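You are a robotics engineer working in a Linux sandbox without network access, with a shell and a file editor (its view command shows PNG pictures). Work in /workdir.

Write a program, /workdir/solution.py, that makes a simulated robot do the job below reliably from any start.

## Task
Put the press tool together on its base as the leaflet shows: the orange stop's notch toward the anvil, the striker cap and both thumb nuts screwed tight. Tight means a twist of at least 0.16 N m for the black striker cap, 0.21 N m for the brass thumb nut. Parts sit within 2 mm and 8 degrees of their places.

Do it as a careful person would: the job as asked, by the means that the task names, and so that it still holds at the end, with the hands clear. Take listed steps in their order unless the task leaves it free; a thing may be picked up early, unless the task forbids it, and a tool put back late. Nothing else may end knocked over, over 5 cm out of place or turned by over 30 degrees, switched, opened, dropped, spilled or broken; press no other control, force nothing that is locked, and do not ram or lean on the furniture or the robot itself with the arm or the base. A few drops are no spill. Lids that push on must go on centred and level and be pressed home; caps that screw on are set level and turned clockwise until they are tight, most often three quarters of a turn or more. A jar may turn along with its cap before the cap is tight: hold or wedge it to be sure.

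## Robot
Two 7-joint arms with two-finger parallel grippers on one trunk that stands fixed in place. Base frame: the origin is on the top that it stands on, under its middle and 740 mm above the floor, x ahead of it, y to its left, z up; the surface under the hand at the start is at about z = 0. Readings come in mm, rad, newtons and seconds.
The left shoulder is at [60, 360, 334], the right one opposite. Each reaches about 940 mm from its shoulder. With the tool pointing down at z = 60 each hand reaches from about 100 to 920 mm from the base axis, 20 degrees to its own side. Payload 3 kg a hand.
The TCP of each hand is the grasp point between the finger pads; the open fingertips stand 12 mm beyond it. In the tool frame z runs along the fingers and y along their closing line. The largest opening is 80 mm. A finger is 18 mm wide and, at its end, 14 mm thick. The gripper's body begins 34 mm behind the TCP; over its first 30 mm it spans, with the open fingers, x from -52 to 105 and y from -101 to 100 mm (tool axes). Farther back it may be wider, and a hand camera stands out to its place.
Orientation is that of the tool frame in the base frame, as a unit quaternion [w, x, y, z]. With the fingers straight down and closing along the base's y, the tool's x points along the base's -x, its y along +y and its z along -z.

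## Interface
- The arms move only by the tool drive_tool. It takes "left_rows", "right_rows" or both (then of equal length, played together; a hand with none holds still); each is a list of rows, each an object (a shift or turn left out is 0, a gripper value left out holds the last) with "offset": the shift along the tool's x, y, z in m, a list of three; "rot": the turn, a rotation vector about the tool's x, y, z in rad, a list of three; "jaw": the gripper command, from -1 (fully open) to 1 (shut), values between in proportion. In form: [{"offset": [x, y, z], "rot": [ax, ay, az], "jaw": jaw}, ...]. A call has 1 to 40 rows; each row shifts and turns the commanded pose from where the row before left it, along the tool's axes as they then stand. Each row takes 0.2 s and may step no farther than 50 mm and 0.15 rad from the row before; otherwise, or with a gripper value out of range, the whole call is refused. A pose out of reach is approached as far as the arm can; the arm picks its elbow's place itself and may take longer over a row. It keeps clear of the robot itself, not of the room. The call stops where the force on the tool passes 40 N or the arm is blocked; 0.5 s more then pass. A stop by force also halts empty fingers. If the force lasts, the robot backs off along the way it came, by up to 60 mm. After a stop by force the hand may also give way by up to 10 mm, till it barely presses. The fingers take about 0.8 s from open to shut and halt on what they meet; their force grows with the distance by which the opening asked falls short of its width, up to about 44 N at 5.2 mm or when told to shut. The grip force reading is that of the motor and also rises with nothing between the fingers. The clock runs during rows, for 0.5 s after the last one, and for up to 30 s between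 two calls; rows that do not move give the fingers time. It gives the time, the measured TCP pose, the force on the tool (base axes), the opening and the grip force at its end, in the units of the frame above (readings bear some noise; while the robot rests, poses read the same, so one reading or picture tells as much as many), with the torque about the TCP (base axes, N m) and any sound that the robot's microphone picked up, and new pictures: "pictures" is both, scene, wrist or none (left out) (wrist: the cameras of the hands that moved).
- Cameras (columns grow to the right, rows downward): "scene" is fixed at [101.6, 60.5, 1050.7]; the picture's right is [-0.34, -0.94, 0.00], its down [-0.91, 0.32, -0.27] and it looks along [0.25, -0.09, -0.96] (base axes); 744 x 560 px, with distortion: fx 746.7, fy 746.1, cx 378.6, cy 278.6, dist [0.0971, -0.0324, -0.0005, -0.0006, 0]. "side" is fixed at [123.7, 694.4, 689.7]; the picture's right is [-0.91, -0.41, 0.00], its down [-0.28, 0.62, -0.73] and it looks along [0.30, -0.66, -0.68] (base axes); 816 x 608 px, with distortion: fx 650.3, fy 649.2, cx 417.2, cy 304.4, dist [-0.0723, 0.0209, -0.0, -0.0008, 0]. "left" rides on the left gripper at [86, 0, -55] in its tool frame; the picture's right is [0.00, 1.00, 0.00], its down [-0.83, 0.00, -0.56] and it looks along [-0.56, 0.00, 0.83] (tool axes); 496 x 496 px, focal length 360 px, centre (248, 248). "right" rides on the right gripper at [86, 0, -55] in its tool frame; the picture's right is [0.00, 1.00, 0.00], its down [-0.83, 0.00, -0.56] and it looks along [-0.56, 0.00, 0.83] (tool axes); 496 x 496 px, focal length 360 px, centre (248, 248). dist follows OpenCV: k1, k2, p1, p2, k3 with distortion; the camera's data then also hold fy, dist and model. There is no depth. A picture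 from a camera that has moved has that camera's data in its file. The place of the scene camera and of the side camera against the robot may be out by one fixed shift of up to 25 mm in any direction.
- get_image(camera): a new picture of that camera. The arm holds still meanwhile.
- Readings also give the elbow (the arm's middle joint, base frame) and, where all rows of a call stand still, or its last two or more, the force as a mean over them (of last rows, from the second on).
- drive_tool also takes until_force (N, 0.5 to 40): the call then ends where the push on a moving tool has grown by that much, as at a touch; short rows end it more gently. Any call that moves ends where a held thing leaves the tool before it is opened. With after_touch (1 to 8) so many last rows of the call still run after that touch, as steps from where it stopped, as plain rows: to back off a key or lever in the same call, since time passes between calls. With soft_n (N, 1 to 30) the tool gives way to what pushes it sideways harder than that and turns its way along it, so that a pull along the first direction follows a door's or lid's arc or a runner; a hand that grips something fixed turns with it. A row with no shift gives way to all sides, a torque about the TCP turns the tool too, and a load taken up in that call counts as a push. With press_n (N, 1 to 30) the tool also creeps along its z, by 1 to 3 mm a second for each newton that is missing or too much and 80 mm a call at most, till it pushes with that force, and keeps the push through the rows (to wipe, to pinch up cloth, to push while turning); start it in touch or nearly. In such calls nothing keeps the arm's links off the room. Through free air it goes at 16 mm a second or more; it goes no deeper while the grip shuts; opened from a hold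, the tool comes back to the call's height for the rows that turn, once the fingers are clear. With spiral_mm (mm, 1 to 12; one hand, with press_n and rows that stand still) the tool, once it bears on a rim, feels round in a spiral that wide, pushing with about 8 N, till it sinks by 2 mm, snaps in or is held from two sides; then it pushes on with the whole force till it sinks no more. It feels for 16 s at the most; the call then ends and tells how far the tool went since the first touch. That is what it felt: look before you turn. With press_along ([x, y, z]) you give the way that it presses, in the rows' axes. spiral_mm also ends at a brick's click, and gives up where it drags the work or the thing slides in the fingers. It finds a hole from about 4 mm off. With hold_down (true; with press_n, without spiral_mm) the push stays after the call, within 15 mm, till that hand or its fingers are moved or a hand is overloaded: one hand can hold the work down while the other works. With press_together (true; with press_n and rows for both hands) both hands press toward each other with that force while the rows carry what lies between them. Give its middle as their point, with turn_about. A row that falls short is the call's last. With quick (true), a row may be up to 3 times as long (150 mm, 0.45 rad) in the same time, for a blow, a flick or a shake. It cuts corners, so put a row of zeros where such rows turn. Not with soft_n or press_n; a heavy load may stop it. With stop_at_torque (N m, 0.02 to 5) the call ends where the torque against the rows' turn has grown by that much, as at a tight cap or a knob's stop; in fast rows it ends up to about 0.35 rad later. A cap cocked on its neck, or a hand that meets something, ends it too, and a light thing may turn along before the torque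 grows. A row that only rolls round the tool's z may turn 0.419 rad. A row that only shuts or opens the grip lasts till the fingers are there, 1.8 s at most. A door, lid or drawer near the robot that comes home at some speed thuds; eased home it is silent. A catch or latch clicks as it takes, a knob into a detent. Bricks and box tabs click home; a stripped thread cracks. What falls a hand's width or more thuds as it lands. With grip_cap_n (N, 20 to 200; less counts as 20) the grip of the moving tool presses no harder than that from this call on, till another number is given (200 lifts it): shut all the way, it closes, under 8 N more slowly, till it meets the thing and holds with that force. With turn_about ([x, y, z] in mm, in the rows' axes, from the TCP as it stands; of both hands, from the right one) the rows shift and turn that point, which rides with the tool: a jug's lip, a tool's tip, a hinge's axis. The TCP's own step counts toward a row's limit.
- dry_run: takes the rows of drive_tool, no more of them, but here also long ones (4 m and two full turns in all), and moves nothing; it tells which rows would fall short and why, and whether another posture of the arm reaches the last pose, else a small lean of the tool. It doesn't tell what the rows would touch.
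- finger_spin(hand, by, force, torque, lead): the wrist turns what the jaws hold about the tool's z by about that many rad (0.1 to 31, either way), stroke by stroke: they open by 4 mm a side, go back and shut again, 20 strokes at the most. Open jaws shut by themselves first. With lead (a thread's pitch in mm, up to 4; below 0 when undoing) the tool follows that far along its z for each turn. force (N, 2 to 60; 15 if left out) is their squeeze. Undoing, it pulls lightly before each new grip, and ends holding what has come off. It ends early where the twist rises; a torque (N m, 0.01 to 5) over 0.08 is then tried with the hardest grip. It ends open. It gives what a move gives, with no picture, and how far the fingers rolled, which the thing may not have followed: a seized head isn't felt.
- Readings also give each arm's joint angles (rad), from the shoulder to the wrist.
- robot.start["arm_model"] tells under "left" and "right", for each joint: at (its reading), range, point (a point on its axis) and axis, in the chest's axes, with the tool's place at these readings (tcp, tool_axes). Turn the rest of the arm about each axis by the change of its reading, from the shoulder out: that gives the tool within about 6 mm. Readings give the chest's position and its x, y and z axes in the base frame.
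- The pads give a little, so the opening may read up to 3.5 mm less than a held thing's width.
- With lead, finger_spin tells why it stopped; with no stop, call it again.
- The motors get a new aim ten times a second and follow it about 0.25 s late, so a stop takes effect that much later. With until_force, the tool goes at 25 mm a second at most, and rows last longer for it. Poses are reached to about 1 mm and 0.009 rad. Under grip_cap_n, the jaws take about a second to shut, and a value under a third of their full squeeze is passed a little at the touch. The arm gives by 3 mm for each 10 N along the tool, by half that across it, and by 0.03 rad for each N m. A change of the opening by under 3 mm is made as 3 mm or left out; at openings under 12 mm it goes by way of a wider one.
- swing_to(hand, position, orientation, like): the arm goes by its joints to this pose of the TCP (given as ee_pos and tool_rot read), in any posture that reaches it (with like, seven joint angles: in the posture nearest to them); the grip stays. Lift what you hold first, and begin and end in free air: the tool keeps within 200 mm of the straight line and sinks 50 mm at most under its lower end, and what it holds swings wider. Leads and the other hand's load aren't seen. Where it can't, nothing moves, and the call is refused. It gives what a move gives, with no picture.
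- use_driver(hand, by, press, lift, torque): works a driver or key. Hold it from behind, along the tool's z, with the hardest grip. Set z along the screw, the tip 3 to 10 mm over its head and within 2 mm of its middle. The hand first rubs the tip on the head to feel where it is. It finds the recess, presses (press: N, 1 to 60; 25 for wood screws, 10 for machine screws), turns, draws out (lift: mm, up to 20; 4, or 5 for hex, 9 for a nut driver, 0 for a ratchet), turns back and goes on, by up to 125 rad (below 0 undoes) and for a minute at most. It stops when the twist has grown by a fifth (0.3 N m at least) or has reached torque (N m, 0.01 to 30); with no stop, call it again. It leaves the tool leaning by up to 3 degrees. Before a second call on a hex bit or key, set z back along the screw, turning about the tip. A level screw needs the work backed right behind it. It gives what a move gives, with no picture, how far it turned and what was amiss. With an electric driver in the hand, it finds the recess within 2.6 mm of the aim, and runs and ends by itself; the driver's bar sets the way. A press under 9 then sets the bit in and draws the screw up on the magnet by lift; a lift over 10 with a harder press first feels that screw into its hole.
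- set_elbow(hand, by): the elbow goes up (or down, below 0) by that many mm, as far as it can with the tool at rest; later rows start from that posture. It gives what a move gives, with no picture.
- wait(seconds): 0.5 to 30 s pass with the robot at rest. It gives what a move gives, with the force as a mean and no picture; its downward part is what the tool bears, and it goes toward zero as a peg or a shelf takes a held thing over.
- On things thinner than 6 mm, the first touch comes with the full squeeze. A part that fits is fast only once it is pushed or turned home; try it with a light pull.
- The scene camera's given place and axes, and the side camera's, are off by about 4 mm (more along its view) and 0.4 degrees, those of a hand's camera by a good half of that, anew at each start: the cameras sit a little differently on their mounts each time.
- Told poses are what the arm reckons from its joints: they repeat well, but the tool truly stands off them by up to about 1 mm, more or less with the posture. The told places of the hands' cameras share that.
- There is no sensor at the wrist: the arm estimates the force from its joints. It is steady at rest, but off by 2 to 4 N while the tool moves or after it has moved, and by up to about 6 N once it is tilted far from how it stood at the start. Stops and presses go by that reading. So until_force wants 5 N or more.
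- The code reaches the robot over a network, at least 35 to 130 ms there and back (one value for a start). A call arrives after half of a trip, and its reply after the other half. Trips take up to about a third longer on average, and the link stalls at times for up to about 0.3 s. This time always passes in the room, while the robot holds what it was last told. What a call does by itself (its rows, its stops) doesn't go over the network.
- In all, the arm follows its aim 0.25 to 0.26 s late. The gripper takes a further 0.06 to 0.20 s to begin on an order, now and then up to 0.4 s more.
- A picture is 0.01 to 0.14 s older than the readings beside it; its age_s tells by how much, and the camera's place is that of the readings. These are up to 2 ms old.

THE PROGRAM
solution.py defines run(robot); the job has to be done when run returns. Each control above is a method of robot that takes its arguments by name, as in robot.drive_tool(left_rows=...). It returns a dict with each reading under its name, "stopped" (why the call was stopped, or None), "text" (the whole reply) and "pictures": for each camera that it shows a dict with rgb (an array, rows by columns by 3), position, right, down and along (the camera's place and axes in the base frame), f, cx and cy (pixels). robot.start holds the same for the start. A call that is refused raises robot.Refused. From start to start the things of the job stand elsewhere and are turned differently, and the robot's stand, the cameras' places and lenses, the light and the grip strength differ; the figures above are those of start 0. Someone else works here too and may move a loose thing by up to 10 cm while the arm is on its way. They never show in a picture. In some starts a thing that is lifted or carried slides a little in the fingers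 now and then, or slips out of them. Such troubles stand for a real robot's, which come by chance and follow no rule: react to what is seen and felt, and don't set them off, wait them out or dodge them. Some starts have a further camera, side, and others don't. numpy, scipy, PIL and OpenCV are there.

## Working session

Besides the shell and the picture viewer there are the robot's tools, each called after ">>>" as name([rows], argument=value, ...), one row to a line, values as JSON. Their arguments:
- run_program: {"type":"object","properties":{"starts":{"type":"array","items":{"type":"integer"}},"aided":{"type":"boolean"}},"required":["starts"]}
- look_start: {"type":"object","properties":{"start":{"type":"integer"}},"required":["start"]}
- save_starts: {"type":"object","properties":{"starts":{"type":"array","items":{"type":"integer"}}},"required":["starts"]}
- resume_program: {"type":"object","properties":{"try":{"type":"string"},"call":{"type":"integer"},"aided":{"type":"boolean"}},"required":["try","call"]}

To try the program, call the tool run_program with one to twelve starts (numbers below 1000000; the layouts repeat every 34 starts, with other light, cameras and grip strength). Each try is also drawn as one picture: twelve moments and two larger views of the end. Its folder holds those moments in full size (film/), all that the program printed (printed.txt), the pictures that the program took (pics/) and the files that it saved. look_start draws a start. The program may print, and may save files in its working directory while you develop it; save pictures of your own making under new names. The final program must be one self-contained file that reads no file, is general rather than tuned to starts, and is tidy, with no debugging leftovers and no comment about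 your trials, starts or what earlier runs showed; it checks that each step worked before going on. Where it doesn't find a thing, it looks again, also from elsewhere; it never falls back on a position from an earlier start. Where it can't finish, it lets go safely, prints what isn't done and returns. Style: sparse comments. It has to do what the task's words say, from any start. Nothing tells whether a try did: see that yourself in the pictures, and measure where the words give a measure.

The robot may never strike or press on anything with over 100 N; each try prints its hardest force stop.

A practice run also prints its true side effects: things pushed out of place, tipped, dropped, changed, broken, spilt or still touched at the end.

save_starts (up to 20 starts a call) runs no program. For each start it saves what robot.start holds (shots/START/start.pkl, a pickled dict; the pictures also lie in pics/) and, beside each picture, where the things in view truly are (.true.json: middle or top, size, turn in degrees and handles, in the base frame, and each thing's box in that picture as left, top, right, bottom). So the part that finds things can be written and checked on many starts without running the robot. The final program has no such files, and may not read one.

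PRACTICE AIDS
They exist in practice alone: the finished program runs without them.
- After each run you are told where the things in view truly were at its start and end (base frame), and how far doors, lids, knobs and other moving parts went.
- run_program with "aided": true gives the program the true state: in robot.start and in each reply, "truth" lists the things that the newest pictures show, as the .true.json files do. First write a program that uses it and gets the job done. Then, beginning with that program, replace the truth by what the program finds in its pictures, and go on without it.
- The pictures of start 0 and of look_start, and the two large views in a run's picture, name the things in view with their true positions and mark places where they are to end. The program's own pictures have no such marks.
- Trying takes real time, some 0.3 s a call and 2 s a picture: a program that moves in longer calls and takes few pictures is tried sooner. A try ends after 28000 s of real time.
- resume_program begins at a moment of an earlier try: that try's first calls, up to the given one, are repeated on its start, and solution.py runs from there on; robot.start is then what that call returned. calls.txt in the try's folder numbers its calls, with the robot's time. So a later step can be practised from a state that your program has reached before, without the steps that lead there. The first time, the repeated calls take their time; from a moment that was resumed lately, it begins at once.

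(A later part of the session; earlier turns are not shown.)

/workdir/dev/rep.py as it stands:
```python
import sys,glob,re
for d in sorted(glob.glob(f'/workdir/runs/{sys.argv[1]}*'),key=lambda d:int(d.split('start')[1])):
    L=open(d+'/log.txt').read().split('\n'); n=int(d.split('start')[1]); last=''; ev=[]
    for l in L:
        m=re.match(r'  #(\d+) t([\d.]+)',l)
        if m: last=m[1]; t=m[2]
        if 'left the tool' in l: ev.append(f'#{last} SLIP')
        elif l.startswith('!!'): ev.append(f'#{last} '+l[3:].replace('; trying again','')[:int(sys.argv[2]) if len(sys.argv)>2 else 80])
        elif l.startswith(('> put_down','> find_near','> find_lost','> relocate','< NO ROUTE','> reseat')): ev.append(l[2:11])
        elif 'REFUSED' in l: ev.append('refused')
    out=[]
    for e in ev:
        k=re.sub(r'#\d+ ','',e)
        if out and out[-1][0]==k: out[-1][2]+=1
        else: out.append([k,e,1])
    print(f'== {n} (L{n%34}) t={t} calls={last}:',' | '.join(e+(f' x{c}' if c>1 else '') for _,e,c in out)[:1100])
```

>>> run_program(starts=[114,79,69,73,143,144,149,150,85,158,160,94], aided=true)

```text
start 114: the program ran to its end; ended at 747 s after 528 calls; force stops 0; side effects: none; picture: runs/027_start114/film.png
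truly, at the start (base frame, mm): press tool base middle [236.0, -72.0, 61.0], turned 127.0 degrees; brass anvil middle [390.0, 55.0, 11.0], turned 27.0 degrees; steel dowel middle [389.0, -295.0, 23.0], turned -79.0 degrees; steel dowel middle [397.0, -334.0, 23.0], turned -79.0 degrees; orange back stop middle [128.0, 73.0, 6.0], turned -23.0 degrees; black stop collar middle [334.0, -219.0, 13.0], turned -1.0 degrees; blue die spring middle [399.0, -119.0, 16.0], turned 36.0 degrees; black stop collar middle [411.0, -64.0, 13.0], turned 82.0 degrees; blue die spring middle [480.0, -315.0, 16.0], turned 160.0 degrees; silver stripper plate middle [211.0, 251.0, 18.0], turned -103.0 degrees; red top plate middle [375.0, 199.0, 19.0], turned -106.0 degrees; steel punch middle [534.0, -369.0, 34.0], turned -42.0 degrees; black striker cap middle [198.0, -212.0, 16.0], turned -63.0 degrees; brass thumb nut middle [293.0, -327.0, 8.0], turned 5.0 degrees; brass thumb nut middle [274.0, -400.0, 8.0], turned -121.0 degrees; press tool leaflet middle [625.0, -73.0, 133.0], turned -92.0 degrees
truly, at the end (base frame, mm): press tool base middle [236.0, -72.0, 61.0], turned 127.0 degrees; brass anvil middle [236.0, -71.0, 25.0], turned -10.0 degrees; steel dowel middle [221.0, -113.0, 31.0], turned -142.0 degrees; steel dowel middle [193.0, -74.0, 31.0], turned -97.0 degrees; orange back stop middle [208.0, -92.0, 30.0], turned 127.0 degrees; black stop collar middle [272.0, -120.0, 37.0], turned -8.0 degrees; blue die spring middle [271.0, -120.0, 74.0], turned 28.0 degrees; black stop collar middle [200.0, -24.0, 37.0], turned 119.0 degrees; blue die spring middle [200.0, -23.0, 74.0], turned -135.0 degrees; silver stripper plate middle [236.0, -72.0, 54.0], turned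 -53.0 degrees; red top plate middle [236.0, -71.0, 100.0], turned 127.0 degrees; steel punch middle [236.0, -71.0, 85.0], turned 9.0 degrees; black striker cap middle [236.0, -71.0, 120.0], turned -56.0 degrees; brass thumb nut middle [272.0, -120.0, 112.0], turned 12.0 degrees; brass thumb nut middle [200.0, -24.0, 112.0], turned 162.0 degrees
The press tool is together.

start 79: the program ran to its end; ended at 1036 s after 483 calls; force stops 0; side effects: none; picture: runs/027_start79/film.png
truly, at the start (base frame, mm): press tool base middle [339.0, -436.0, 61.0], turned -88.0 degrees; brass anvil middle [240.0, -387.0, 11.0], turned -79.0 degrees; steel dowel middle [339.0, -677.0, 23.0], turned -86.0 degrees; steel dowel middle [342.0, -717.0, 23.0], turned -86.0 degrees; orange back stop middle [233.0, -49.0, 6.0], turned 17.0 degrees; black stop collar middle [431.0, -712.0, 13.0], turned 174.0 degrees; blue die spring middle [125.0, -760.0, 16.0], turned 179.0 degrees; black stop collar middle [103.0, -584.0, 13.0], turned -117.0 degrees; blue die spring middle [390.0, -290.0, 16.0], turned -150.0 degrees; silver stripper plate middle [240.0, -186.0, 18.0], turned -95.0 degrees; red top plate middle [413.0, -176.0, 23.0], turned -168.0 degrees; steel punch middle [302.0, -593.0, 34.0], turned 72.0 degrees; black striker cap middle [118.0, -668.0, 16.0], turned -78.0 degrees; brass thumb nut middle [209.0, -476.0, 8.0], turned 132.0 degrees; brass thumb nut middle [187.0, -875.0, 8.0], turned 166.0 degrees; yellow flat plunger middle [368.0, 37.0, 21.0], turned -90.0 degrees
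truly, at the end (base frame, mm): press tool base middle [339.0, -436.0, 61.0], turned -88.0 degrees; brass anvil middle [338.0, -436.0, 25.0], turned -97.0 degrees; steel dowel middle [348.0, -684.0, 37.0], turned -94.0 degrees; steel dowel middle [374.0, -411.0, 31.0], turned -28.0 degrees; orange back stop middle [233.0, -49.0, 6.0], turned 17.0 degrees; black stop collar middle [431.0, -712.0, 13.0], turned 174.0 degrees; blue die spring middle [125.0, -760.0, 16.0], turned 179.0 degrees; black stop collar middle [103.0, -584.0, 13.0], turned -117.0 degrees; blue die spring middle [390.0, -290.0, 16.0], turned -150.0 degrees; silver stripper plate middle [240.0, -186.0, 18.0], turned -95.0 degrees; red top plate middle [413.0, -176.0, 23.0], turned -168.0 degrees; steel punch middle [302.0, -593.0, 34.0], turned 72.0 degrees; black striker cap middle [118.0, -668.0, 16.0], turned -78.0 degrees; brass thumb nut middle [209.0, -476.0, 8.0], turned 132.0 degrees; brass thumb nut middle [187.0, -875.0, 8.0], turned 166.0 degrees
Giving up: the dowel could not be put in its place
Not done: dowel, stop, collar, collar, stripper, spring, spring, plate, punch, cap, nut, nut

start 69: the program ran to its end; ended at 897 s after 679 calls; force stops 0; side effects: none; picture: runs/027_start69/film.png
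truly, at the start (base frame, mm): press tool base middle [187.0, 117.0, 61.0], turned -39.0 degrees; brass anvil middle [281.0, -141.0, 11.0], turned -52.0 degrees; steel dowel middle [372.0, -169.0, 23.0], turned -106.0 degrees; steel dowel middle [361.0, -208.0, 23.0], turned -106.0 degrees; orange back stop middle [300.0, -19.0, 6.0], turned 11.0 degrees; black stop collar middle [160.0, -219.0, 13.0], turned -56.0 degrees; blue die spring middle [212.0, -149.0, 16.0], turned -93.0 degrees; black stop collar middle [173.0, -35.0, 13.0], turned -113.0 degrees; blue die spring middle [252.0, -213.0, 16.0], turned 132.0 degrees; silver stripper plate middle [358.0, 346.0, 18.0], turned -94.0 degrees; red top plate middle [463.0, 404.0, 20.0], turned -87.0 degrees; steel punch middle [395.0, -61.0, 34.0], turned -45.0 degrees; black striker cap middle [275.0, -352.0, 16.0], turned 29.0 degrees; brass thumb nut middle [449.0, -294.0, 8.0], turned -152.0 degrees; brass thumb nut middle [444.0, -204.0, 8.0], turned 34.0 degrees; press tool leaflet middle [590.0, -47.0, 133.0], turned -88.0 degrees
truly, at the end (base frame, mm): press tool base middle [186.0, 116.0, 61.0], turned -39.0 degrees; brass anvil middle [186.0, 116.0, 25.0], turned 88.0 degrees; steel dowel middle [191.0, 159.0, 31.0], turned -84.0 degrees; steel dowel middle [228.0, 129.0, 31.0], turned -40.0 degrees; orange back stop middle [208.0, 142.0, 30.0], turned -39.0 degrees; black stop collar middle [233.0, 78.0, 37.0], turned 160.0 degrees; blue die spring middle [140.0, 154.0, 74.0], turned 104.0 degrees; black stop collar middle [140.0, 154.0, 37.0], turned -77.0 degrees; blue die spring middle [233.0, 79.0, 74.0], turned 137.0 degrees; silver stripper plate middle [187.0, 116.0, 54.0], turned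 -39.0 degrees; red top plate middle [186.0, 116.0, 100.0], turned -40.0 degrees; steel punch middle [186.0, 116.0, 85.0], turned -8.0 degrees; black striker cap middle [186.0, 116.0, 120.0], turned -40.0 degrees; brass thumb nut middle [233.0, 78.0, 112.0], turned -138.0 degrees; brass thumb nut middle [140.0, 154.0, 112.0], turned 66.0 degrees
The press tool is together.

start 73: the program ran to its end; ended at 818 s after 605 calls; force stops 0; side effects: none; picture: runs/027_start73/film.png
truly, at the start (base frame, mm): press tool base middle [306.0, 27.0, 61.0], turned 79.0 degrees; brass anvil middle [290.0, 192.0, 11.0], turned -178.0 degrees; steel dowel middle [442.0, -175.0, 23.0], turned -104.0 degrees; steel dowel middle [433.0, -214.0, 23.0], turned -104.0 degrees; orange back stop middle [117.0, 133.0, 6.0], turned -7.0 degrees; black stop collar middle [578.0, -361.0, 13.0], turned 62.0 degrees; blue die spring middle [190.0, 55.0, 16.0], turned 15.0 degrees; black stop collar middle [224.0, -191.0, 13.0], turned 83.0 degrees; blue die spring middle [411.0, -92.0, 16.0], turned 5.0 degrees; silver stripper plate middle [261.0, 383.0, 18.0], turned -98.0 degrees; red top plate middle [462.0, 129.0, 10.0], turned 98.0 degrees; steel punch middle [179.0, -281.0, 34.0], turned 165.0 degrees; black striker cap middle [288.0, -141.0, 16.0], turned 134.0 degrees; brass thumb nut middle [429.0, -8.0, 8.0], turned -145.0 degrees; brass thumb nut middle [358.0, -348.0, 8.0], turned 99.0 degrees; press tool leaflet middle [626.0, 41.0, 133.0], turned -89.0 degrees
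truly, at the end (base frame, mm): press tool base middle [306.0, 27.0, 61.0], turned 79.0 degrees; brass anvil middle [306.0, 27.0, 25.0], turned 156.0 degrees; steel dowel middle [266.0, 11.0, 31.0], turned -132.0 degrees; steel dowel middle [275.0, 58.0, 31.0], turned -56.0 degrees; orange back stop middle [272.0, 34.0, 30.0], turned 79.0 degrees; black stop collar middle [317.0, 87.0, 37.0], turned 41.0 degrees; blue die spring middle [317.0, 86.0, 74.0], turned 13.0 degrees; black stop collar middle [294.0, -32.0, 37.0], turned 102.0 degrees; blue die spring middle [295.0, -31.0, 74.0], turned 28.0 degrees; silver stripper plate middle [306.0, 28.0, 54.0], turned -101.0 degrees; red top plate middle [306.0, 27.0, 100.0], turned 79.0 degrees; steel punch middle [306.0, 27.0, 85.0], turned 46.0 degrees; black striker cap middle [306.0, 27.0, 120.0], turned -177.0 degrees; brass thumb nut middle [295.0, -31.0, 112.0], turned -153.0 degrees; brass thumb nut middle [317.0, 86.0, 112.0], turned 80.0 degrees
The press tool is together.

start 143: the program ran to its end; ended at 968 s after 645 calls; force stops 0; side effects: none; picture: runs/027_start143/film.png
truly, at the start (base frame, mm): press tool base middle [341.0, 59.0, 61.0], turned 152.0 degrees; brass anvil middle [181.0, 76.0, 11.0], turned 139.0 degrees; steel dowel middle [358.0, -254.0, 23.0], turned -94.0 degrees; steel dowel middle [355.0, -294.0, 23.0], turned -94.0 degrees; orange back stop middle [220.0, -88.0, 6.0], turned 42.0 degrees; black stop collar middle [419.0, -113.0, 13.0], turned 21.0 degrees; blue die spring middle [90.0, -185.0, 16.0], turned 24.0 degrees; black stop collar middle [157.0, -19.0, 13.0], turned -174.0 degrees; blue die spring middle [447.0, -413.0, 16.0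], turned 98.0 degrees; silver stripper plate middle [234.0, 315.0, 18.0], turned -92.0 degrees; red top plate middle [383.0, 294.0, 24.0], turned 70.0 degrees; steel punch middle [155.0, -266.0, 34.0], turned -75.0 degrees; black striker cap middle [540.0, -252.0, 16.0], turned 131.0 degrees; brass thumb nut middle [89.0, 55.0, 8.0], turned -8.0 degrees; brass thumb nut middle [340.0, -148.0, 8.0], turned -25.0 degrees; press tool leaflet middle [599.0, 55.0, 133.0], turned -99.0 degrees
truly, at the end (base frame, mm): press tool base middle [341.0, 59.0, 61.0], turned 152.0 degrees; brass anvil middle [341.0, 59.0, 25.0], turned 95.0 degrees; steel dowel middle [345.0, 16.0, 31.0], turned -149.0 degrees; steel dowel middle [303.0, 39.0, 31.0], turned -88.0 degrees; orange back stop middle [325.0, 29.0, 30.0], turned 151.0 degrees; black stop collar middle [394.0, 30.0, 37.0], turned 38.0 degrees; blue die spring middle [394.0, 31.0, 74.0], turned 107.0 degrees; black stop collar middle [288.0, 87.0, 37.0], turned 39.0 degrees; blue die spring middle [288.0, 87.0, 74.0], turned -171.0 degrees; silver stripper plate middle [341.0, 58.0, 54.0], turned -28.0 degrees; red top plate middle [341.0, 59.0, 100.0], turned -29.0 degrees; steel punch middle [341.0, 59.0, 85.0], turned -176.0 degrees; black striker cap middle [341.0, 59.0, 120.0], turned 171.0 degrees; brass thumb nut middle [288.0, 87.0, 112.0], turned -69.0 degrees; brass thumb nut middle [394.0, 30.0, 112.0], turned -24.0 degrees
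The press tool is together.

start 144: the program ran to its end; ended at 736 s after 517 calls; force stops 0; side effects: none; picture: runs/027_start144/film.png
truly, at the start (base frame, mm): press tool base middle [209.0, 119.0, 61.0], turned -128.0 degrees; brass anvil middle [330.0, -112.0, 11.0], turned 49.0 degrees; steel dowel middle [422.0, -229.0, 23.0], turned -94.0 degrees; steel dowel middle [419.0, -269.0, 23.0], turned -94.0 degrees; orange back stop middle [397.0, 104.0, 6.0], turned -167.0 degrees; black stop collar middle [340.0, 192.0, 13.0], turned 137.0 degrees; blue die spring middle [144.0, -65.0, 16.0], turned -28.0 degrees; black stop collar middle [545.0, -311.0, 13.0], turned 0.0 degrees; blue die spring middle [340.0, 51.0, 16.0], turned 41.0 degrees; silver stripper plate middle [286.0, 317.0, 18.0], turned -63.0 degrees; red top plate middle [429.0, 333.0, 23.0], turned 167.0 degrees; steel punch middle [194.0, -75.0, 34.0], turned -24.0 degrees; black striker cap middle [243.0, -150.0, 16.0], turned 87.0 degrees; brass thumb nut middle [336.0, -190.0, 8.0], turned 21.0 degrees; brass thumb nut middle [228.0, -272.0, 8.0], turned -91.0 degrees; press tool leaflet middle [603.0, 51.0, 133.0], turned -89.0 degrees
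truly, at the end (base frame, mm): press tool base middle [209.0, 119.0, 61.0], turned -128.0 degrees; brass anvil middle [209.0, 119.0, 25.0], turned 86.0 degrees; steel dowel middle [252.0, 115.0, 31.0], turned 7.0 degrees; steel dowel middle [222.0, 78.0, 31.0], turned -39.0 degrees; orange back stop middle [236.0, 98.0, 30.0], turned -128.0 degrees; black stop collar middle [246.0, 166.0, 37.0], turned 150.0 degrees; blue die spring middle [171.0, 72.0, 74.0], turned -164.0 degrees; black stop collar middle [172.0, 72.0, 37.0], turned 58.0 degrees; blue die spring middle [246.0, 166.0, 74.0], turned 62.0 degrees; silver stripper plate middle [209.0, 120.0, 54.0], turned -128.0 degrees; red top plate middle [209.0, 119.0, 100.0], turned -129.0 degrees; steel punch middle [209.0, 119.0, 85.0], turned -3.0 degrees; black striker cap middle [209.0, 119.0, 120.0], turned -117.0 degrees; brass thumb nut middle [246.0, 166.0, 112.0], turned 28.0 degrees; brass thumb nut middle [172.0, 72.0, 112.0], turned -162.0 degrees
The press tool is together.

start 149: the program ran to its end; ended at 922 s after 653 calls; force stops 0; side effects: none; picture: runs/027_start149/film.png
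truly, at the start (base frame, mm): press tool base middle [241.0, -4.0, 61.0], turned -89.0 degrees; brass anvil middle [267.0, -212.0, 11.0], turned 160.0 degrees; steel dowel middle [236.0, -316.0, 23.0], turned -74.0 degrees; steel dowel middle [246.0, -354.0, 23.0], turned -74.0 degrees; orange back stop middle [316.0, 142.0, 6.0], turned -57.0 degrees; black stop collar middle [347.0, 64.0, 13.0], turned 66.0 degrees; blue die spring middle [428.0, -6.0, 16.0], turned 86.0 degrees; black stop collar middle [372.0, -230.0, 13.0], turned 174.0 degrees; blue die spring middle [367.0, -182.0, 16.0], turned 118.0 degrees; silver stripper plate middle [236.0, 290.0, 18.0], turned -110.0 degrees; red top plate middle [127.0, 93.0, 10.0], turned 106.0 degrees; steel punch middle [146.0, -151.0, 34.0], turned 13.0 degrees; black striker cap middle [493.0, -344.0, 16.0], turned -47.0 degrees; brass thumb nut middle [57.0, -172.0, 8.0], turned 84.0 degrees; brass thumb nut middle [83.0, -53.0, 8.0], turned -51.0 degrees; press tool leaflet middle [566.0, -29.0, 133.0], turned -86.0 degrees
truly, at the end (base frame, mm): press tool base middle [241.0, -4.0, 61.0], turned -89.0 degrees; brass anvil middle [241.0, -4.0, 25.0], turned 177.0 degrees; steel dowel middle [276.0, 21.0, 31.0], turned -148.0 degrees; steel dowel middle [277.0, -27.0, 31.0], turned -88.0 degrees; orange back stop middle [274.0, -4.0, 30.0], turned -89.0 degrees; black stop collar middle [239.0, 56.0, 37.0], turned 64.0 degrees; blue die spring middle [239.0, 56.0, 74.0], turned 98.0 degrees; black stop collar middle [242.0, -64.0, 37.0], turned 159.0 degrees; blue die spring middle [243.0, -64.0, 74.0], turned 105.0 degrees; silver stripper plate middle [240.0, -4.0, 54.0], turned -89.0 degrees;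 red top plate middle [241.0, -4.0, 100.0], turned 91.0 degrees; steel punch middle [241.0, -4.0, 85.0], turned 32.0 degrees; black striker cap middle [241.0, -4.0, 120.0], turned -31.0 degrees; brass thumb nut middle [242.0, -64.0, 112.0], turned -36.0 degrees; brass thumb nut middle [239.0, 56.0, 112.0], turned 159.0 degrees
The press tool is together.

start 150: the program ran to its end; ended at 825 s after 546 calls; force stops 0; side effects: none; picture: runs/027_start150/film.png
truly, at the start (base frame, mm): press tool base middle [384.0, -373.0, 61.0], turned 2.0 degrees; brass anvil middle [266.0, -481.0, 11.0], turned 116.0 degrees; steel dowel middle [380.0, -627.0, 23.0], turned -90.0 degrees; steel dowel middle [380.0, -667.0, 23.0], turned -90.0 degrees; orange back stop middle [329.0, -230.0, 6.0], turned -143.0 degrees; black stop collar middle [437.0, -203.0, 13.0], turned 140.0 degrees; blue die spring middle [420.0, -528.0, 16.0], turned -40.0 degrees; black stop collar middle [343.0, -560.0, 13.0], turned 176.0 degrees; blue die spring middle [484.0, -687.0, 16.0], turned 174.0 degrees; silver stripper plate middle [369.0, -5.0, 18.0], turned -123.0 degrees; red top plate middle [205.0, -330.0, 10.0], turned 81.0 degrees; steel punch middle [196.0, -483.0, 34.0], turned 51.0 degrees; black striker cap middle [121.0, -702.0, 16.0], turned -149.0 degrees; brass thumb nut middle [250.0, -607.0, 8.0], turned -57.0 degrees; brass thumb nut middle [298.0, -741.0, 8.0], turned 140.0 degrees; press tool leaflet middle [611.0, -400.0, 133.0], turned -85.0 degrees
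truly, at the end (base frame, mm): press tool base middle [384.0, -372.0, 61.0], turned 2.0 degrees; brass anvil middle [384.0, -372.0, 25.0], turned 58.0 degrees; steel dowel middle [358.0, -337.0, 31.0], turned -121.0 degrees; steel dowel middle [406.0, -335.0, 31.0], turned 12.0 degrees; orange back stop middle [382.0, -337.0, 30.0], turned 2.0 degrees; black stop collar middle [444.0, -369.0, 37.0], turned 100.0 degrees; blue die spring middle [324.0, -375.0, 74.0], turned -8.0 degrees; black stop collar middle [324.0, -375.0, 37.0], turned -155.0 degrees; blue die spring middle [444.0, -370.0, 74.0], turned -125.0 degrees; silver stripper plate middle [384.0, -372.0, 54.0], turned -178.0 degrees; red top plate middle [384.0, -372.0, 100.0], turned -178.0 degrees; steel punch middle [384.0, -372.0, 85.0], turned 69.0 degrees; black striker cap middle [384.0, -372.0, 120.0], turned -72.0 degrees; brass thumb nut middle [324.0, -375.0, 112.0], turned -43.0 degrees; brass thumb nut middle [444.0, -370.0, 112.0], turned 158.0 degrees
The press tool is together.

start 85: the program ran to its end; ended at 772 s after 526 calls; force stops 0; side effects: none; picture: runs/027_start85/film.png
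truly, at the start (base frame, mm): press tool base middle [241.0, 18.0, 61.0], turned 39.0 degrees; brass anvil middle [221.0, -398.0, 11.0], turned -23.0 degrees; steel dowel middle [380.0, -327.0, 23.0], turned -90.0 degrees; steel dowel middle [380.0, -367.0, 23.0], turned -90.0 degrees; orange back stop middle [377.0, -138.0, 6.0], turned 72.0 degrees; black stop collar middle [289.0, -127.0, 13.0], turned -51.0 degrees; blue die spring middle [320.0, -245.0, 16.0], turned -46.0 degrees; black stop collar middle [163.0, -192.0, 13.0], turned 110.0 degrees; blue die spring middle [471.0, -314.0, 16.0], turned 173.0 degrees; silver stripper plate middle [238.0, 277.0, 18.0], turned -99.0 degrees; red top plate middle [371.0, 260.0, 24.0], turned -150.0 degrees; steel punch middle [584.0, -373.0, 34.0], turned -126.0 degrees; black striker cap middle [538.0, -301.0, 16.0], turned 32.0 degrees; brass thumb nut middle [240.0, -248.0, 8.0], turned -23.0 degrees; brass thumb nut middle [380.0, -544.0, 8.0], turned 125.0 degrees; wooden pin block middle [380.0, -373.0, 10.0], turned -90.0 degrees
truly, at the end (base frame, mm): press tool base middle [241.0, 18.0, 61.0], turned 39.0 degrees; brass anvil middle [241.0, 18.0, 25.0], turned -104.0 degrees; steel dowel middle [200.0, 31.0, 31.0], turned -81.0 degrees; steel dowel middle [237.0, 61.0, 31.0], turned -95.0 degrees; orange back stop middle [219.0, 44.0, 30.0], turned 39.0 degrees; black stop collar middle [194.0, -20.0, 37.0], turned -57.0 degrees; blue die spring middle [194.0, -19.0, 74.0], turned -57.0 degrees; black stop collar middle [288.0, 56.0, 37.0], turned -17.0 degrees; blue die spring middle [287.0, 56.0, 74.0], turned -133.0 degrees; silver stripper plate middle [241.0, 18.0, 54.0], turned 39.0 degrees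; red top plate middle [241.0, 18.0, 100.0], turned -141.0 degrees; steel punch middle [241.0, 19.0, 85.0], turned -42.0 degrees; black striker cap middle [241.0, 18.0, 120.0], turned 116.0 degrees; brass thumb nut middle [194.0, -20.0, 112.0], turned -43.0 degrees; brass thumb nut middle [287.0, 56.0, 112.0], turned -151.0 degrees
The press tool is together.

start 158: the program ran to its end; ended at 812 s after 589 calls; force stops 0; side effects: none; picture: runs/027_start158/film.png
truly, at the start (base frame, mm): press tool base middle [201.0, 104.0, 61.0], turned -180.0 degrees; brass anvil middle [202.0, -109.0, 11.0], turned 82.0 degrees; steel dowel middle [447.0, -251.0, 23.0], turned -65.0 degrees; steel dowel middle [464.0, -287.0, 23.0], turned -65.0 degrees; orange back stop middle [158.0, 261.0, 6.0], turned -109.0 degrees; black stop collar middle [347.0, -117.0, 13.0], turned -45.0 degrees; blue die spring middle [207.0, -220.0, 16.0], turned 172.0 degrees; black stop collar middle [439.0, 13.0, 13.0], turned -89.0 degrees; blue die spring middle [197.0, -58.0, 16.0], turned -168.0 degrees; silver stripper plate middle [298.0, 300.0, 18.0], turned -84.0 degrees; red top plate middle [417.0, 367.0, 17.0], turned -179.0 degrees; steel punch middle [69.0, -113.0, 34.0], turned 51.0 degrees; black striker cap middle [357.0, 72.0, 16.0], turned -81.0 degrees; brass thumb nut middle [384.0, -42.0, 8.0], turned -84.0 degrees; brass thumb nut middle [315.0, -26.0, 8.0], turned -65.0 degrees; wooden pin block middle [466.0, -292.0, 10.0], turned -65.0 degrees
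truly, at the end (base frame, mm): press tool base middle [201.0, 104.0, 61.0], turned -180.0 degrees; brass anvil middle [200.0, 103.0, 25.0], turned -158.0 degrees; steel dowel middle [225.0, 67.0, 31.0], turned 30.0 degrees; steel dowel middle [177.0, 67.0, 31.0], turned 0.0 degrees; orange back stop middle [201.0, 70.0, 30.0], turned -180.0 degrees; black stop collar middle [141.0, 104.0, 37.0], turned -16.0 degrees; blue die spring middle [140.0, 103.0, 74.0], turned -23.0 degrees; black stop collar middle [261.0, 103.0, 37.0], turned -72.0 degrees; blue die spring middle [261.0, 104.0, 74.0], turned -168.0 degrees; silver stripper plate middle [200.0, 104.0, 54.0], turned 0.0 degrees; red top plate middle [200.0, 104.0, 100.0], turned 180.0 degrees; steel punch middle [200.0, 103.0, 85.0], turned 39.0 degrees; black striker cap middle [200.0, 104.0, 120.0], turned -66.0 degrees; brass thumb nut middle [141.0, 103.0, 112.0], turned -53.0 degrees; brass thumb nut middle [261.0, 104.0, 112.0], turned -96.0 degrees
The press tool is together.

start 160: the program ran to its end; ended at 904 s after 665 calls; force stops 0; side effects: none; picture: runs/027_start160/film.png
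truly, at the start (base frame, mm): press tool base middle [192.0, 18.0, 61.0], turned -55.0 degrees; brass anvil middle [327.0, 125.0, 11.0], turned 72.0 degrees; steel dowel middle [392.0, -299.0, 23.0], turned -112.0 degrees; steel dowel middle [377.0, -336.0, 23.0], turned -112.0 degrees; orange back stop middle [256.0, 288.0, 6.0], turned 127.0 degrees; black stop collar middle [326.0, -51.0, 13.0], turned -97.0 degrees; blue die spring middle [444.0, 83.0, 16.0], turned -121.0 degrees; black stop collar middle [318.0, 0.0, 13.0], turned 72.0 degrees; blue die spring middle [280.0, -299.0, 16.0], turned -145.0 degrees; silver stripper plate middle [393.0, 256.0, 18.0], turned -91.0 degrees; red top plate middle [495.0, 312.0, 20.0], turned 82.0 degrees; steel punch middle [463.0, -221.0, 34.0], turned -67.0 degrees; black striker cap middle [500.0, -340.0, 16.0], turned -154.0 degrees; brass thumb nut middle [463.0, -507.0, 8.0], turned 127.0 degrees; brass thumb nut middle [412.0, -13.0, 8.0], turned -145.0 degrees; wooden plate rest middle [448.0, 252.0, 7.0], turned -94.0 degrees
truly, at the end (base frame, mm): press tool base middle [192.0, 18.0, 61.0], turned -55.0 degrees; brass anvil middle [192.0, 18.0, 25.0], turned 60.0 degrees; steel dowel middle [207.0, 58.0, 31.0], turned 3.0 degrees; steel dowel middle [235.0, 19.0, 31.0], turned -99.0 degrees; orange back stop middle [219.0, 37.0, 30.0], turned -54.0 degrees; black stop collar middle [227.0, -31.0, 37.0], turned -95.0 degrees; blue die spring middle [157.0, 67.0, 74.0], turned 73.0 degrees; black stop collar middle [157.0, 67.0, 37.0], turned 94.0 degrees; blue die spring middle [226.0, -31.0, 74.0], turned -108.0 degrees; silver stripper plate middle [192.0, 17.0, 54.0], turned -55.0 degrees; red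 top plate middle [192.0, 18.0, 100.0], turned 125.0 degrees; steel punch middle [192.0, 18.0, 85.0], turned -60.0 degrees; black striker cap middle [192.0, 18.0, 120.0], turned -45.0 degrees; brass thumb nut middle [227.0, -31.0, 112.0], turned 176.0 degrees; brass thumb nut middle [157.0, 67.0, 112.0], turned -143.0 degrees
The press tool is together.

start 94: the program ran to its end; ended at 737 s after 527 calls; force stops 0; side effects: none; picture: runs/027_start94/film.png
truly, at the start (base frame, mm): press tool base middle [327.0, 81.0, 61.0], turned -100.0 degrees; brass anvil middle [291.0, -132.0, 11.0], turned 151.0 degrees; steel dowel middle [341.0, -221.0, 23.0], turned -73.0 degrees; steel dowel middle [352.0, -259.0, 23.0], turned -73.0 degrees; orange back stop middle [178.0, 124.0, 6.0], turned 22.0 degrees; black stop collar middle [479.0, 76.0, 13.0], turned 20.0 degrees; blue die spring middle [470.0, -5.0, 16.0], turned -13.0 degrees; black stop collar middle [442.0, -188.0, 13.0], turned -141.0 degrees; blue die spring middle [435.0, -65.0, 16.0], turned -168.0 degrees; silver stripper plate middle [257.0, 307.0, 18.0], turned -83.0 degrees; red top plate middle [404.0, 395.0, 10.0], turned 163.0 degrees; steel punch middle [176.0, -209.0, 34.0], turned 40.0 degrees; black striker cap middle [312.0, -68.0, 16.0], turned -97.0 degrees; brass thumb nut middle [275.0, -292.0, 8.0], turned -161.0 degrees; brass thumb nut middle [215.0, -120.0, 8.0], turned 23.0 degrees; wooden pin block middle [354.0, -265.0, 10.0], turned -73.0 degrees
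truly, at the end (base frame, mm): press tool base middle [327.0, 81.0, 61.0], turned -100.0 degrees; brass anvil middle [327.0, 81.0, 25.0], turned 175.0 degrees; steel dowel middle [366.0, 99.0, 31.0], turned -10.0 degrees; steel dowel middle [358.0, 51.0, 31.0], turned -55.0 degrees; orange back stop middle [360.0, 75.0, 30.0], turned -100.0 degrees; black stop collar middle [337.0, 140.0, 37.0], turned 10.0 degrees; blue die spring middle [336.0, 140.0, 74.0], turned 7.0 degrees; black stop collar middle [316.0, 22.0, 37.0], turned -106.0 degrees; blue die spring middle [316.0, 22.0, 74.0], turned -146.0 degrees; silver stripper plate middle [327.0, 82.0, 54.0], turned -100.0 degrees; red top plate middle [327.0, 81.0, 100.0], turned 80.0 degrees; steel punch middle [327.0, 81.0, 85.0], turned -74.0 degrees; black striker cap middle [327.0, 81.0, 120.0], turned -92.0 degrees; brass thumb nut middle [317.0, 22.0, 112.0], turned -143.0 degrees; brass thumb nut middle [337.0, 140.0, 112.0], turned 2.0 degrees
The press tool is together.
```

```bash
cd /workdir && python3 dev/rep.py 027 70; awk '/> pick <dowel/{n++} n>=1{print} /#150 /{exit}' runs/027_start79/log.txt | grep -v " pic \| swing " | cut -c1-230 | head -90
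```

```text
== 69 (L1) t=896.5 calls=679: refused x17 | #679 The press tool is together.
== 73 (L5) t=818.0 calls=605: refused | #145 SLIP x2 | find_lost | #605 The press tool is together.
== 79 (L11) t=1035.8 calls=483: #66 SLIP | #66 the dowel is not in the fingers | find_lost | find_near | #142 no hand can take the dowel | find_near | #182 no hand can take the dowel | find_near | #202 no hand can take the dowel | find_near | #213 no hand can take the dowel | find_near | #223 no hand can take the dowel | find_near | #235 no hand can take the dowel | find_near | #252 no hand can take the dowel | find_near | #265 no hand can take the dowel | find_near | #283 no hand can take the dowel | find_near | #305 no hand can take the dowel | find_near | #317 no hand can take the dowel | find_near | #328 no hand can take the dowel | find_near | #346 no hand can take the dowel | find_near | #356 no hand can take the dowel | find_near | #369 no hand can take the dowel | find_near | #383 no hand can take the dowel | find_near | #396 no hand can take the dowel | find_near | #408 no hand can take the dowel | find_near | #420 no hand can take the dowel | find_near | #433 no hand can take the dowel | find_near | #445 no hand can take the dowel | find_near | #454 no hand can take the dowel | find_near | #467 no hand ca
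== 85 (L17) t=772.2 calls=526: #526 The press tool is together.
== 94 (L26) t=737.1 calls=527: #527 The press tool is together.
== 114 (L12) t=746.5 calls=528: refused x2 | #528 The press tool is together.
== 143 (L7) t=968.3 calls=645: #184 SLIP | #184 the collar is not in the fingers | find_lost | #645 The press tool is together.
== 144 (L8) t=736.2 calls=517: refused | #517 The press tool is together.
== 149 (L13) t=921.6 calls=653: #116 the stop slid in the fingers | #135 SLIP | #135 the collar is not in the fingers | find_lost | refused | #368 the nut is not in the fingers | #370 SLIP | find_lost | #653 The press tool is together.
== 150 (L14) t=824.7 calls=546: #230 the plate has tipped in the fingers | put_down  | #546 The press tool is together.
== 158 (L22) t=812.3 calls=589: refused x17 | #120 the right arm finds no clear way | #589 The press tool is together.
== 160 (L24) t=904.2 calls=665: find_near | #198 the spring is not in the fingers | #200 SLIP | find_lost | refused x16 | #232 the right arm finds no clear way | #665 The press tool is together.
> pick <dowel [ 338.6 -677.2   23. ] tilt 0 s0.57 sh0.60 n125 t0.76 c0.40 err [-0.4 -0.2  0. ] true tilt 0> leg(right 1.4 gap 30) grip(8 1.5 askew 0.0 lie 0) leg(right 0.8 gap 16)
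  #56 t122.9 drive r [ 338.3 -435.7   65.6] F [-0.5 -0.5  0.2] Tz -0.26 gap 30.4 0.1   
< find_part -> True <dowel [ 339.4 -676.7   23. ] tilt 0 s0.00 sh0.71 n41 t0.21 c0.40 err [0.4 0.3 0. ] true tilt 0> 0.1s
  #61 t132.7 drive r [ 339.8 -677.    63.2] F [-0.5 -0.6  1. ] Tz -0.04 gap 30.4 0.0   
  #62 t134.3 drive r [ 339.6 -676.5   38.1] F [-0.9  0.2  1. ] Tz -0.07 gap 30.4 0.0 {'until_force': 12}  
< find_part -> True <dowel [ 337.8 -675.5   23. ] tilt 0 s0.51 sh0.66 n47 t0.63 c0.35 err [-1.2  1.5  0. ] true tilt 0> 0.1s
  #64 t135.4 drive r [ 338.3 -676.    38.1] F [ 0.  -2.4 -0.7] Tz 0.02 gap 30.4 0.1   
  #65 t136.6 drive r [ 338.3 -675.9   38.1] F [ 0.  -2.3 -0.6] Tz 0.02 gap 7.3 23.9   
  #66 t138.0 drive r [ 348.4 -684.7   96.1] F [-0.2 -0.2 -0.2] Tz -0.04 gap 0.0 17.6  the held thing left the tool; the commanded pose is now the  
!! the dowel is not in the fingers; trying again
> recover seat:dowel
  #67 t139.6 wait r [ 348.5 -684.7   96.2] F [-0.1 -0.2 -0.2] Tz -0.04 gap 0.0 17.9 {'seconds': 1.0}  
  #68 t140.4 drive r [ 348.5 -684.7   96.2] F [-0.2 -0.2 -0.2] Tz -0.05 gap 0.0 18.2   
  #69 t142.8 drive r [ 348.4 -684.1  141.2] F [-0.5 -0.2  0.3] Tz -0.12 gap 0.0 17.8 {'until_force': 20}  
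  #70 t144.5 drive r [ 348.5 -684.2  141.1] F [-0.5 -0.3  0.3] Tz -0.13 gap 79.9 0.1   
> find_lost dowel
> search []
< inventory {'dowel': 1} missing {'dowel': 1} -1039.3 740.0 0.2s
< inspect <dowel [ 288.6 -504.3    3.9] tilt 90 s0.57 sh0.89 n35 t1.00 c0.02 err [-59.4 179.7 -33.1] true tilt 0> [] DROPPED 1.1s
< inventory {'dowel': 1} missing {'dowel': 1} -1039.3 740.0 0.3s
< inspect <dowel [ 292.2 -475.4   27.9] tilt 90 s0.42 sh0.42 n64 t1.00 c0.50 err [-55.8 208.6  -9.1] true tilt 0> [] DROPPED 4.2s
< inventory {'dowel': 1} missing {'dowel': 1} -1039.3 740.0 0.2s
> search []
< inventory {'dowel': 1} missing {'dowel': 1} -1039.3 740.0 0.4s
< inspect <dowel [ 533.1 -538.9    3.9] tilt 90 s0.64 sh0.93 n29 t0.98 c0.05 err [185.1 145.1 -33.1] true tilt 0> [<dowel [ 533.1 -538.9    3.9] tilt 90 s0.68 sh0.68 n123 t0.99 c0.36 err [185.1 145.1 -33.1] true tilt 0>] kept 1.0s
< direct_pick -> None 0.3s
< direct_pick -> [leg(right 1.2 gap 30) grip(8 0.0 askew 0.0 lie 0) leg(right 2.4 gap 16)] 0.4s
> pick <dowel [ 342.3 -714.9   23. ] tilt 0 s0.53 sh0.53 n120 t0.82 c0.40 err [0.3 2.1 0. ] true tilt 0> leg(right 1.2 gap 30) grip(8 0.0 askew 0.0 lie 0) leg(right 2.4 gap 16)
  #103 t223.4 drive r [ 466.  -505.6  188.7] F [ 1.8 -0.3 -1. ] Tz -0.1 gap 29.7 0.1   
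< find_part -> True <dowel [ 341.3 -715.9   23. ] tilt 0 s0.72 sh0.72 n47 t1.00 c0.39 err [-0.7  1.1  0. ] true tilt 0> 0.1s
  #106 t228.5 drive r [ 341.4 -715.5   60.8] F [-1.1  0.2 -1.1] Tz -0.13 gap 29.7 0.1   
  #107 t230.1 drive r [ 341.3 -715.7   36. ] F [-0.5 -1.   1.2] Tz -0.18 gap 29.7 0.1 {'until_force': 12}  
< find_part -> True <dowel [ 341.8 -715.9   23. ] tilt 0 s0.67 sh0.67 n54 t1.00 c0.25 err [-0.2  1.1  0. ] true tilt 0> 0.1s
  #109 t231.6 drive r [ 341.3 -715.7   36.1] F [-0.6 -1.   1.2] Tz -0.18 gap 7.3 24.1   
  #110 t232.8 drive r [ 341.4 -716.1   96.1] F [-1.  -0.8 -0.9] Tz -0.17 gap 7.3 23.8   
> deliver right seat:dowel
< HELD dowel true-grasp [-1.7  0.3 -0.2] tilt 1 seen-true [ 1.  -0.3  0.4] tilt 1 sh 0.75
< find_load -> None 0.0s
< find_base -> True <base [ 337.9 -436.    60.8] tilt 0 s0.78 sh0.93 n296 t0.82 c0.04 err [-1.1 -0.  -0.2] true tilt 0> 0.1s
  #115 t238.7 drive r [ 372.3 -410.3   58.1] F [-1.  -0.8 -1.1] Tz -0.07 gap 7.3 23.8   
< HELD dowel true-grasp [-0.9 -0.7  0.1] tilt 1 seen-true [0.2 0.8 0.1] tilt 0 sh 0.82
< find_load -> None 0.0s
  #117 t240.4 drive r [ 373.2 -410.9   44.1] F [-1.6 -0.4  0.1] Tz -0.24 gap 7.3 24.4 {'until_force': 10} the force on the tool changed by as much as was asked; the c 
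< insert -> True 0.0s
  #118 t241.9 drive r [ 372.5 -410.9   44.2] F [ 0.  -0.5  0.2] Tz -0.19 gap 16.2 0.1   
  #119 t243.0 drive r [ 371.4 -410.7   71.5] F [-0.3 -2.2 -0.8] Tz -0.24 gap 16.2 0.1   
< find_base -> True <base [ 337.9 -435.8   60.8] tilt 0 s0.85 sh0.85 n358 t0.82 c0.02 err [-1.1  0.2 -0.2] true tilt 0> 0.2s
< height_over_seat -> -0.69 <dowel [ 373.  -410.8   30.3] tilt 0 s0.68 sh0.68 n54 t1.00 c0.32 err [-1.   0.2 -0.7] true tilt 0> <dowel [ 373.1 -410.8   30.3] tilt 0 s0.68 sh0.68 n54 t1.00 c0.32 err [-0.9  0.2 -0.7] true tilt 0> 0.
< measure -> -0.69 0.3s
< direct_pick -> None 0.4s
> set_aside <dowel [ 533.1 -538.9    3.9] tilt 90 s0.64 sh0.93 n29 t0.98 c0.05 err [ 159.1 -127.9  -27.1] true tilt 0>
> find_near [ 532.9 -555.9    3.9]
> search []
< inventory {'dowel': 1} missing {'dowel': 1} -1039.3 740.0 0.1s
> search []
< inventory {'dowel': 1} missing {'dowel': 1} -1039.3 740.0 0.2s
< inspect <dowel [ 313.8 -670.4    3.9] tilt 90 s0.31 sh0.94 n17 t0.43 c0.00 err [-34.2  13.6 -33.1] true tilt 0> [] DROPPED 3.3s
< inventory {'dowel': 1} missing {'dowel': 1} -1039.3 740.0 0.2s
> search []
< inventory {'dowel': 1} missing {'dowel': 1} -1039.3 740.0 0.3s
< inspect <dowel [ 536.2 -356.     3.9] tilt 90 s0.74 sh0.86 n49 t0.98 c0.12 err [162.2  55.  -27.1] true tilt 0> [<dowel [ 536.2 -356.     3.9] tilt 90 s0.76 sh0.76 n121 t0.89 c0.23 err [162.2  55.  -27.1] true tilt 0>] kept 2.6s
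!! no hand can take the dowel; trying again
> recover seat:dowel
  #144 t310.0 wait r [ 468.3 -317.1  188.8] F [-0.4 -0.2  0.4] Tz -0.14 gap 16.2 0.0 {'seconds': 1.0}  
< direct_pick -> None 0.3s
> set_aside <dowel [ 536.2 -356.     3.9] tilt 90 s0.74 sh0.86 n49 t0.98 c0.12 err [162.2  55.  -27.1] true tilt 0>
> find_near [ 535.9 -373.     3.9]
> search []
< inventory {'dowel': 1} missing {'dowel': 1} -1039.3 740.0 0.1s
> search []
< inventory {'dowel': 1} missing {'dowel': 1} -1039.3 740.0 0.1s
```

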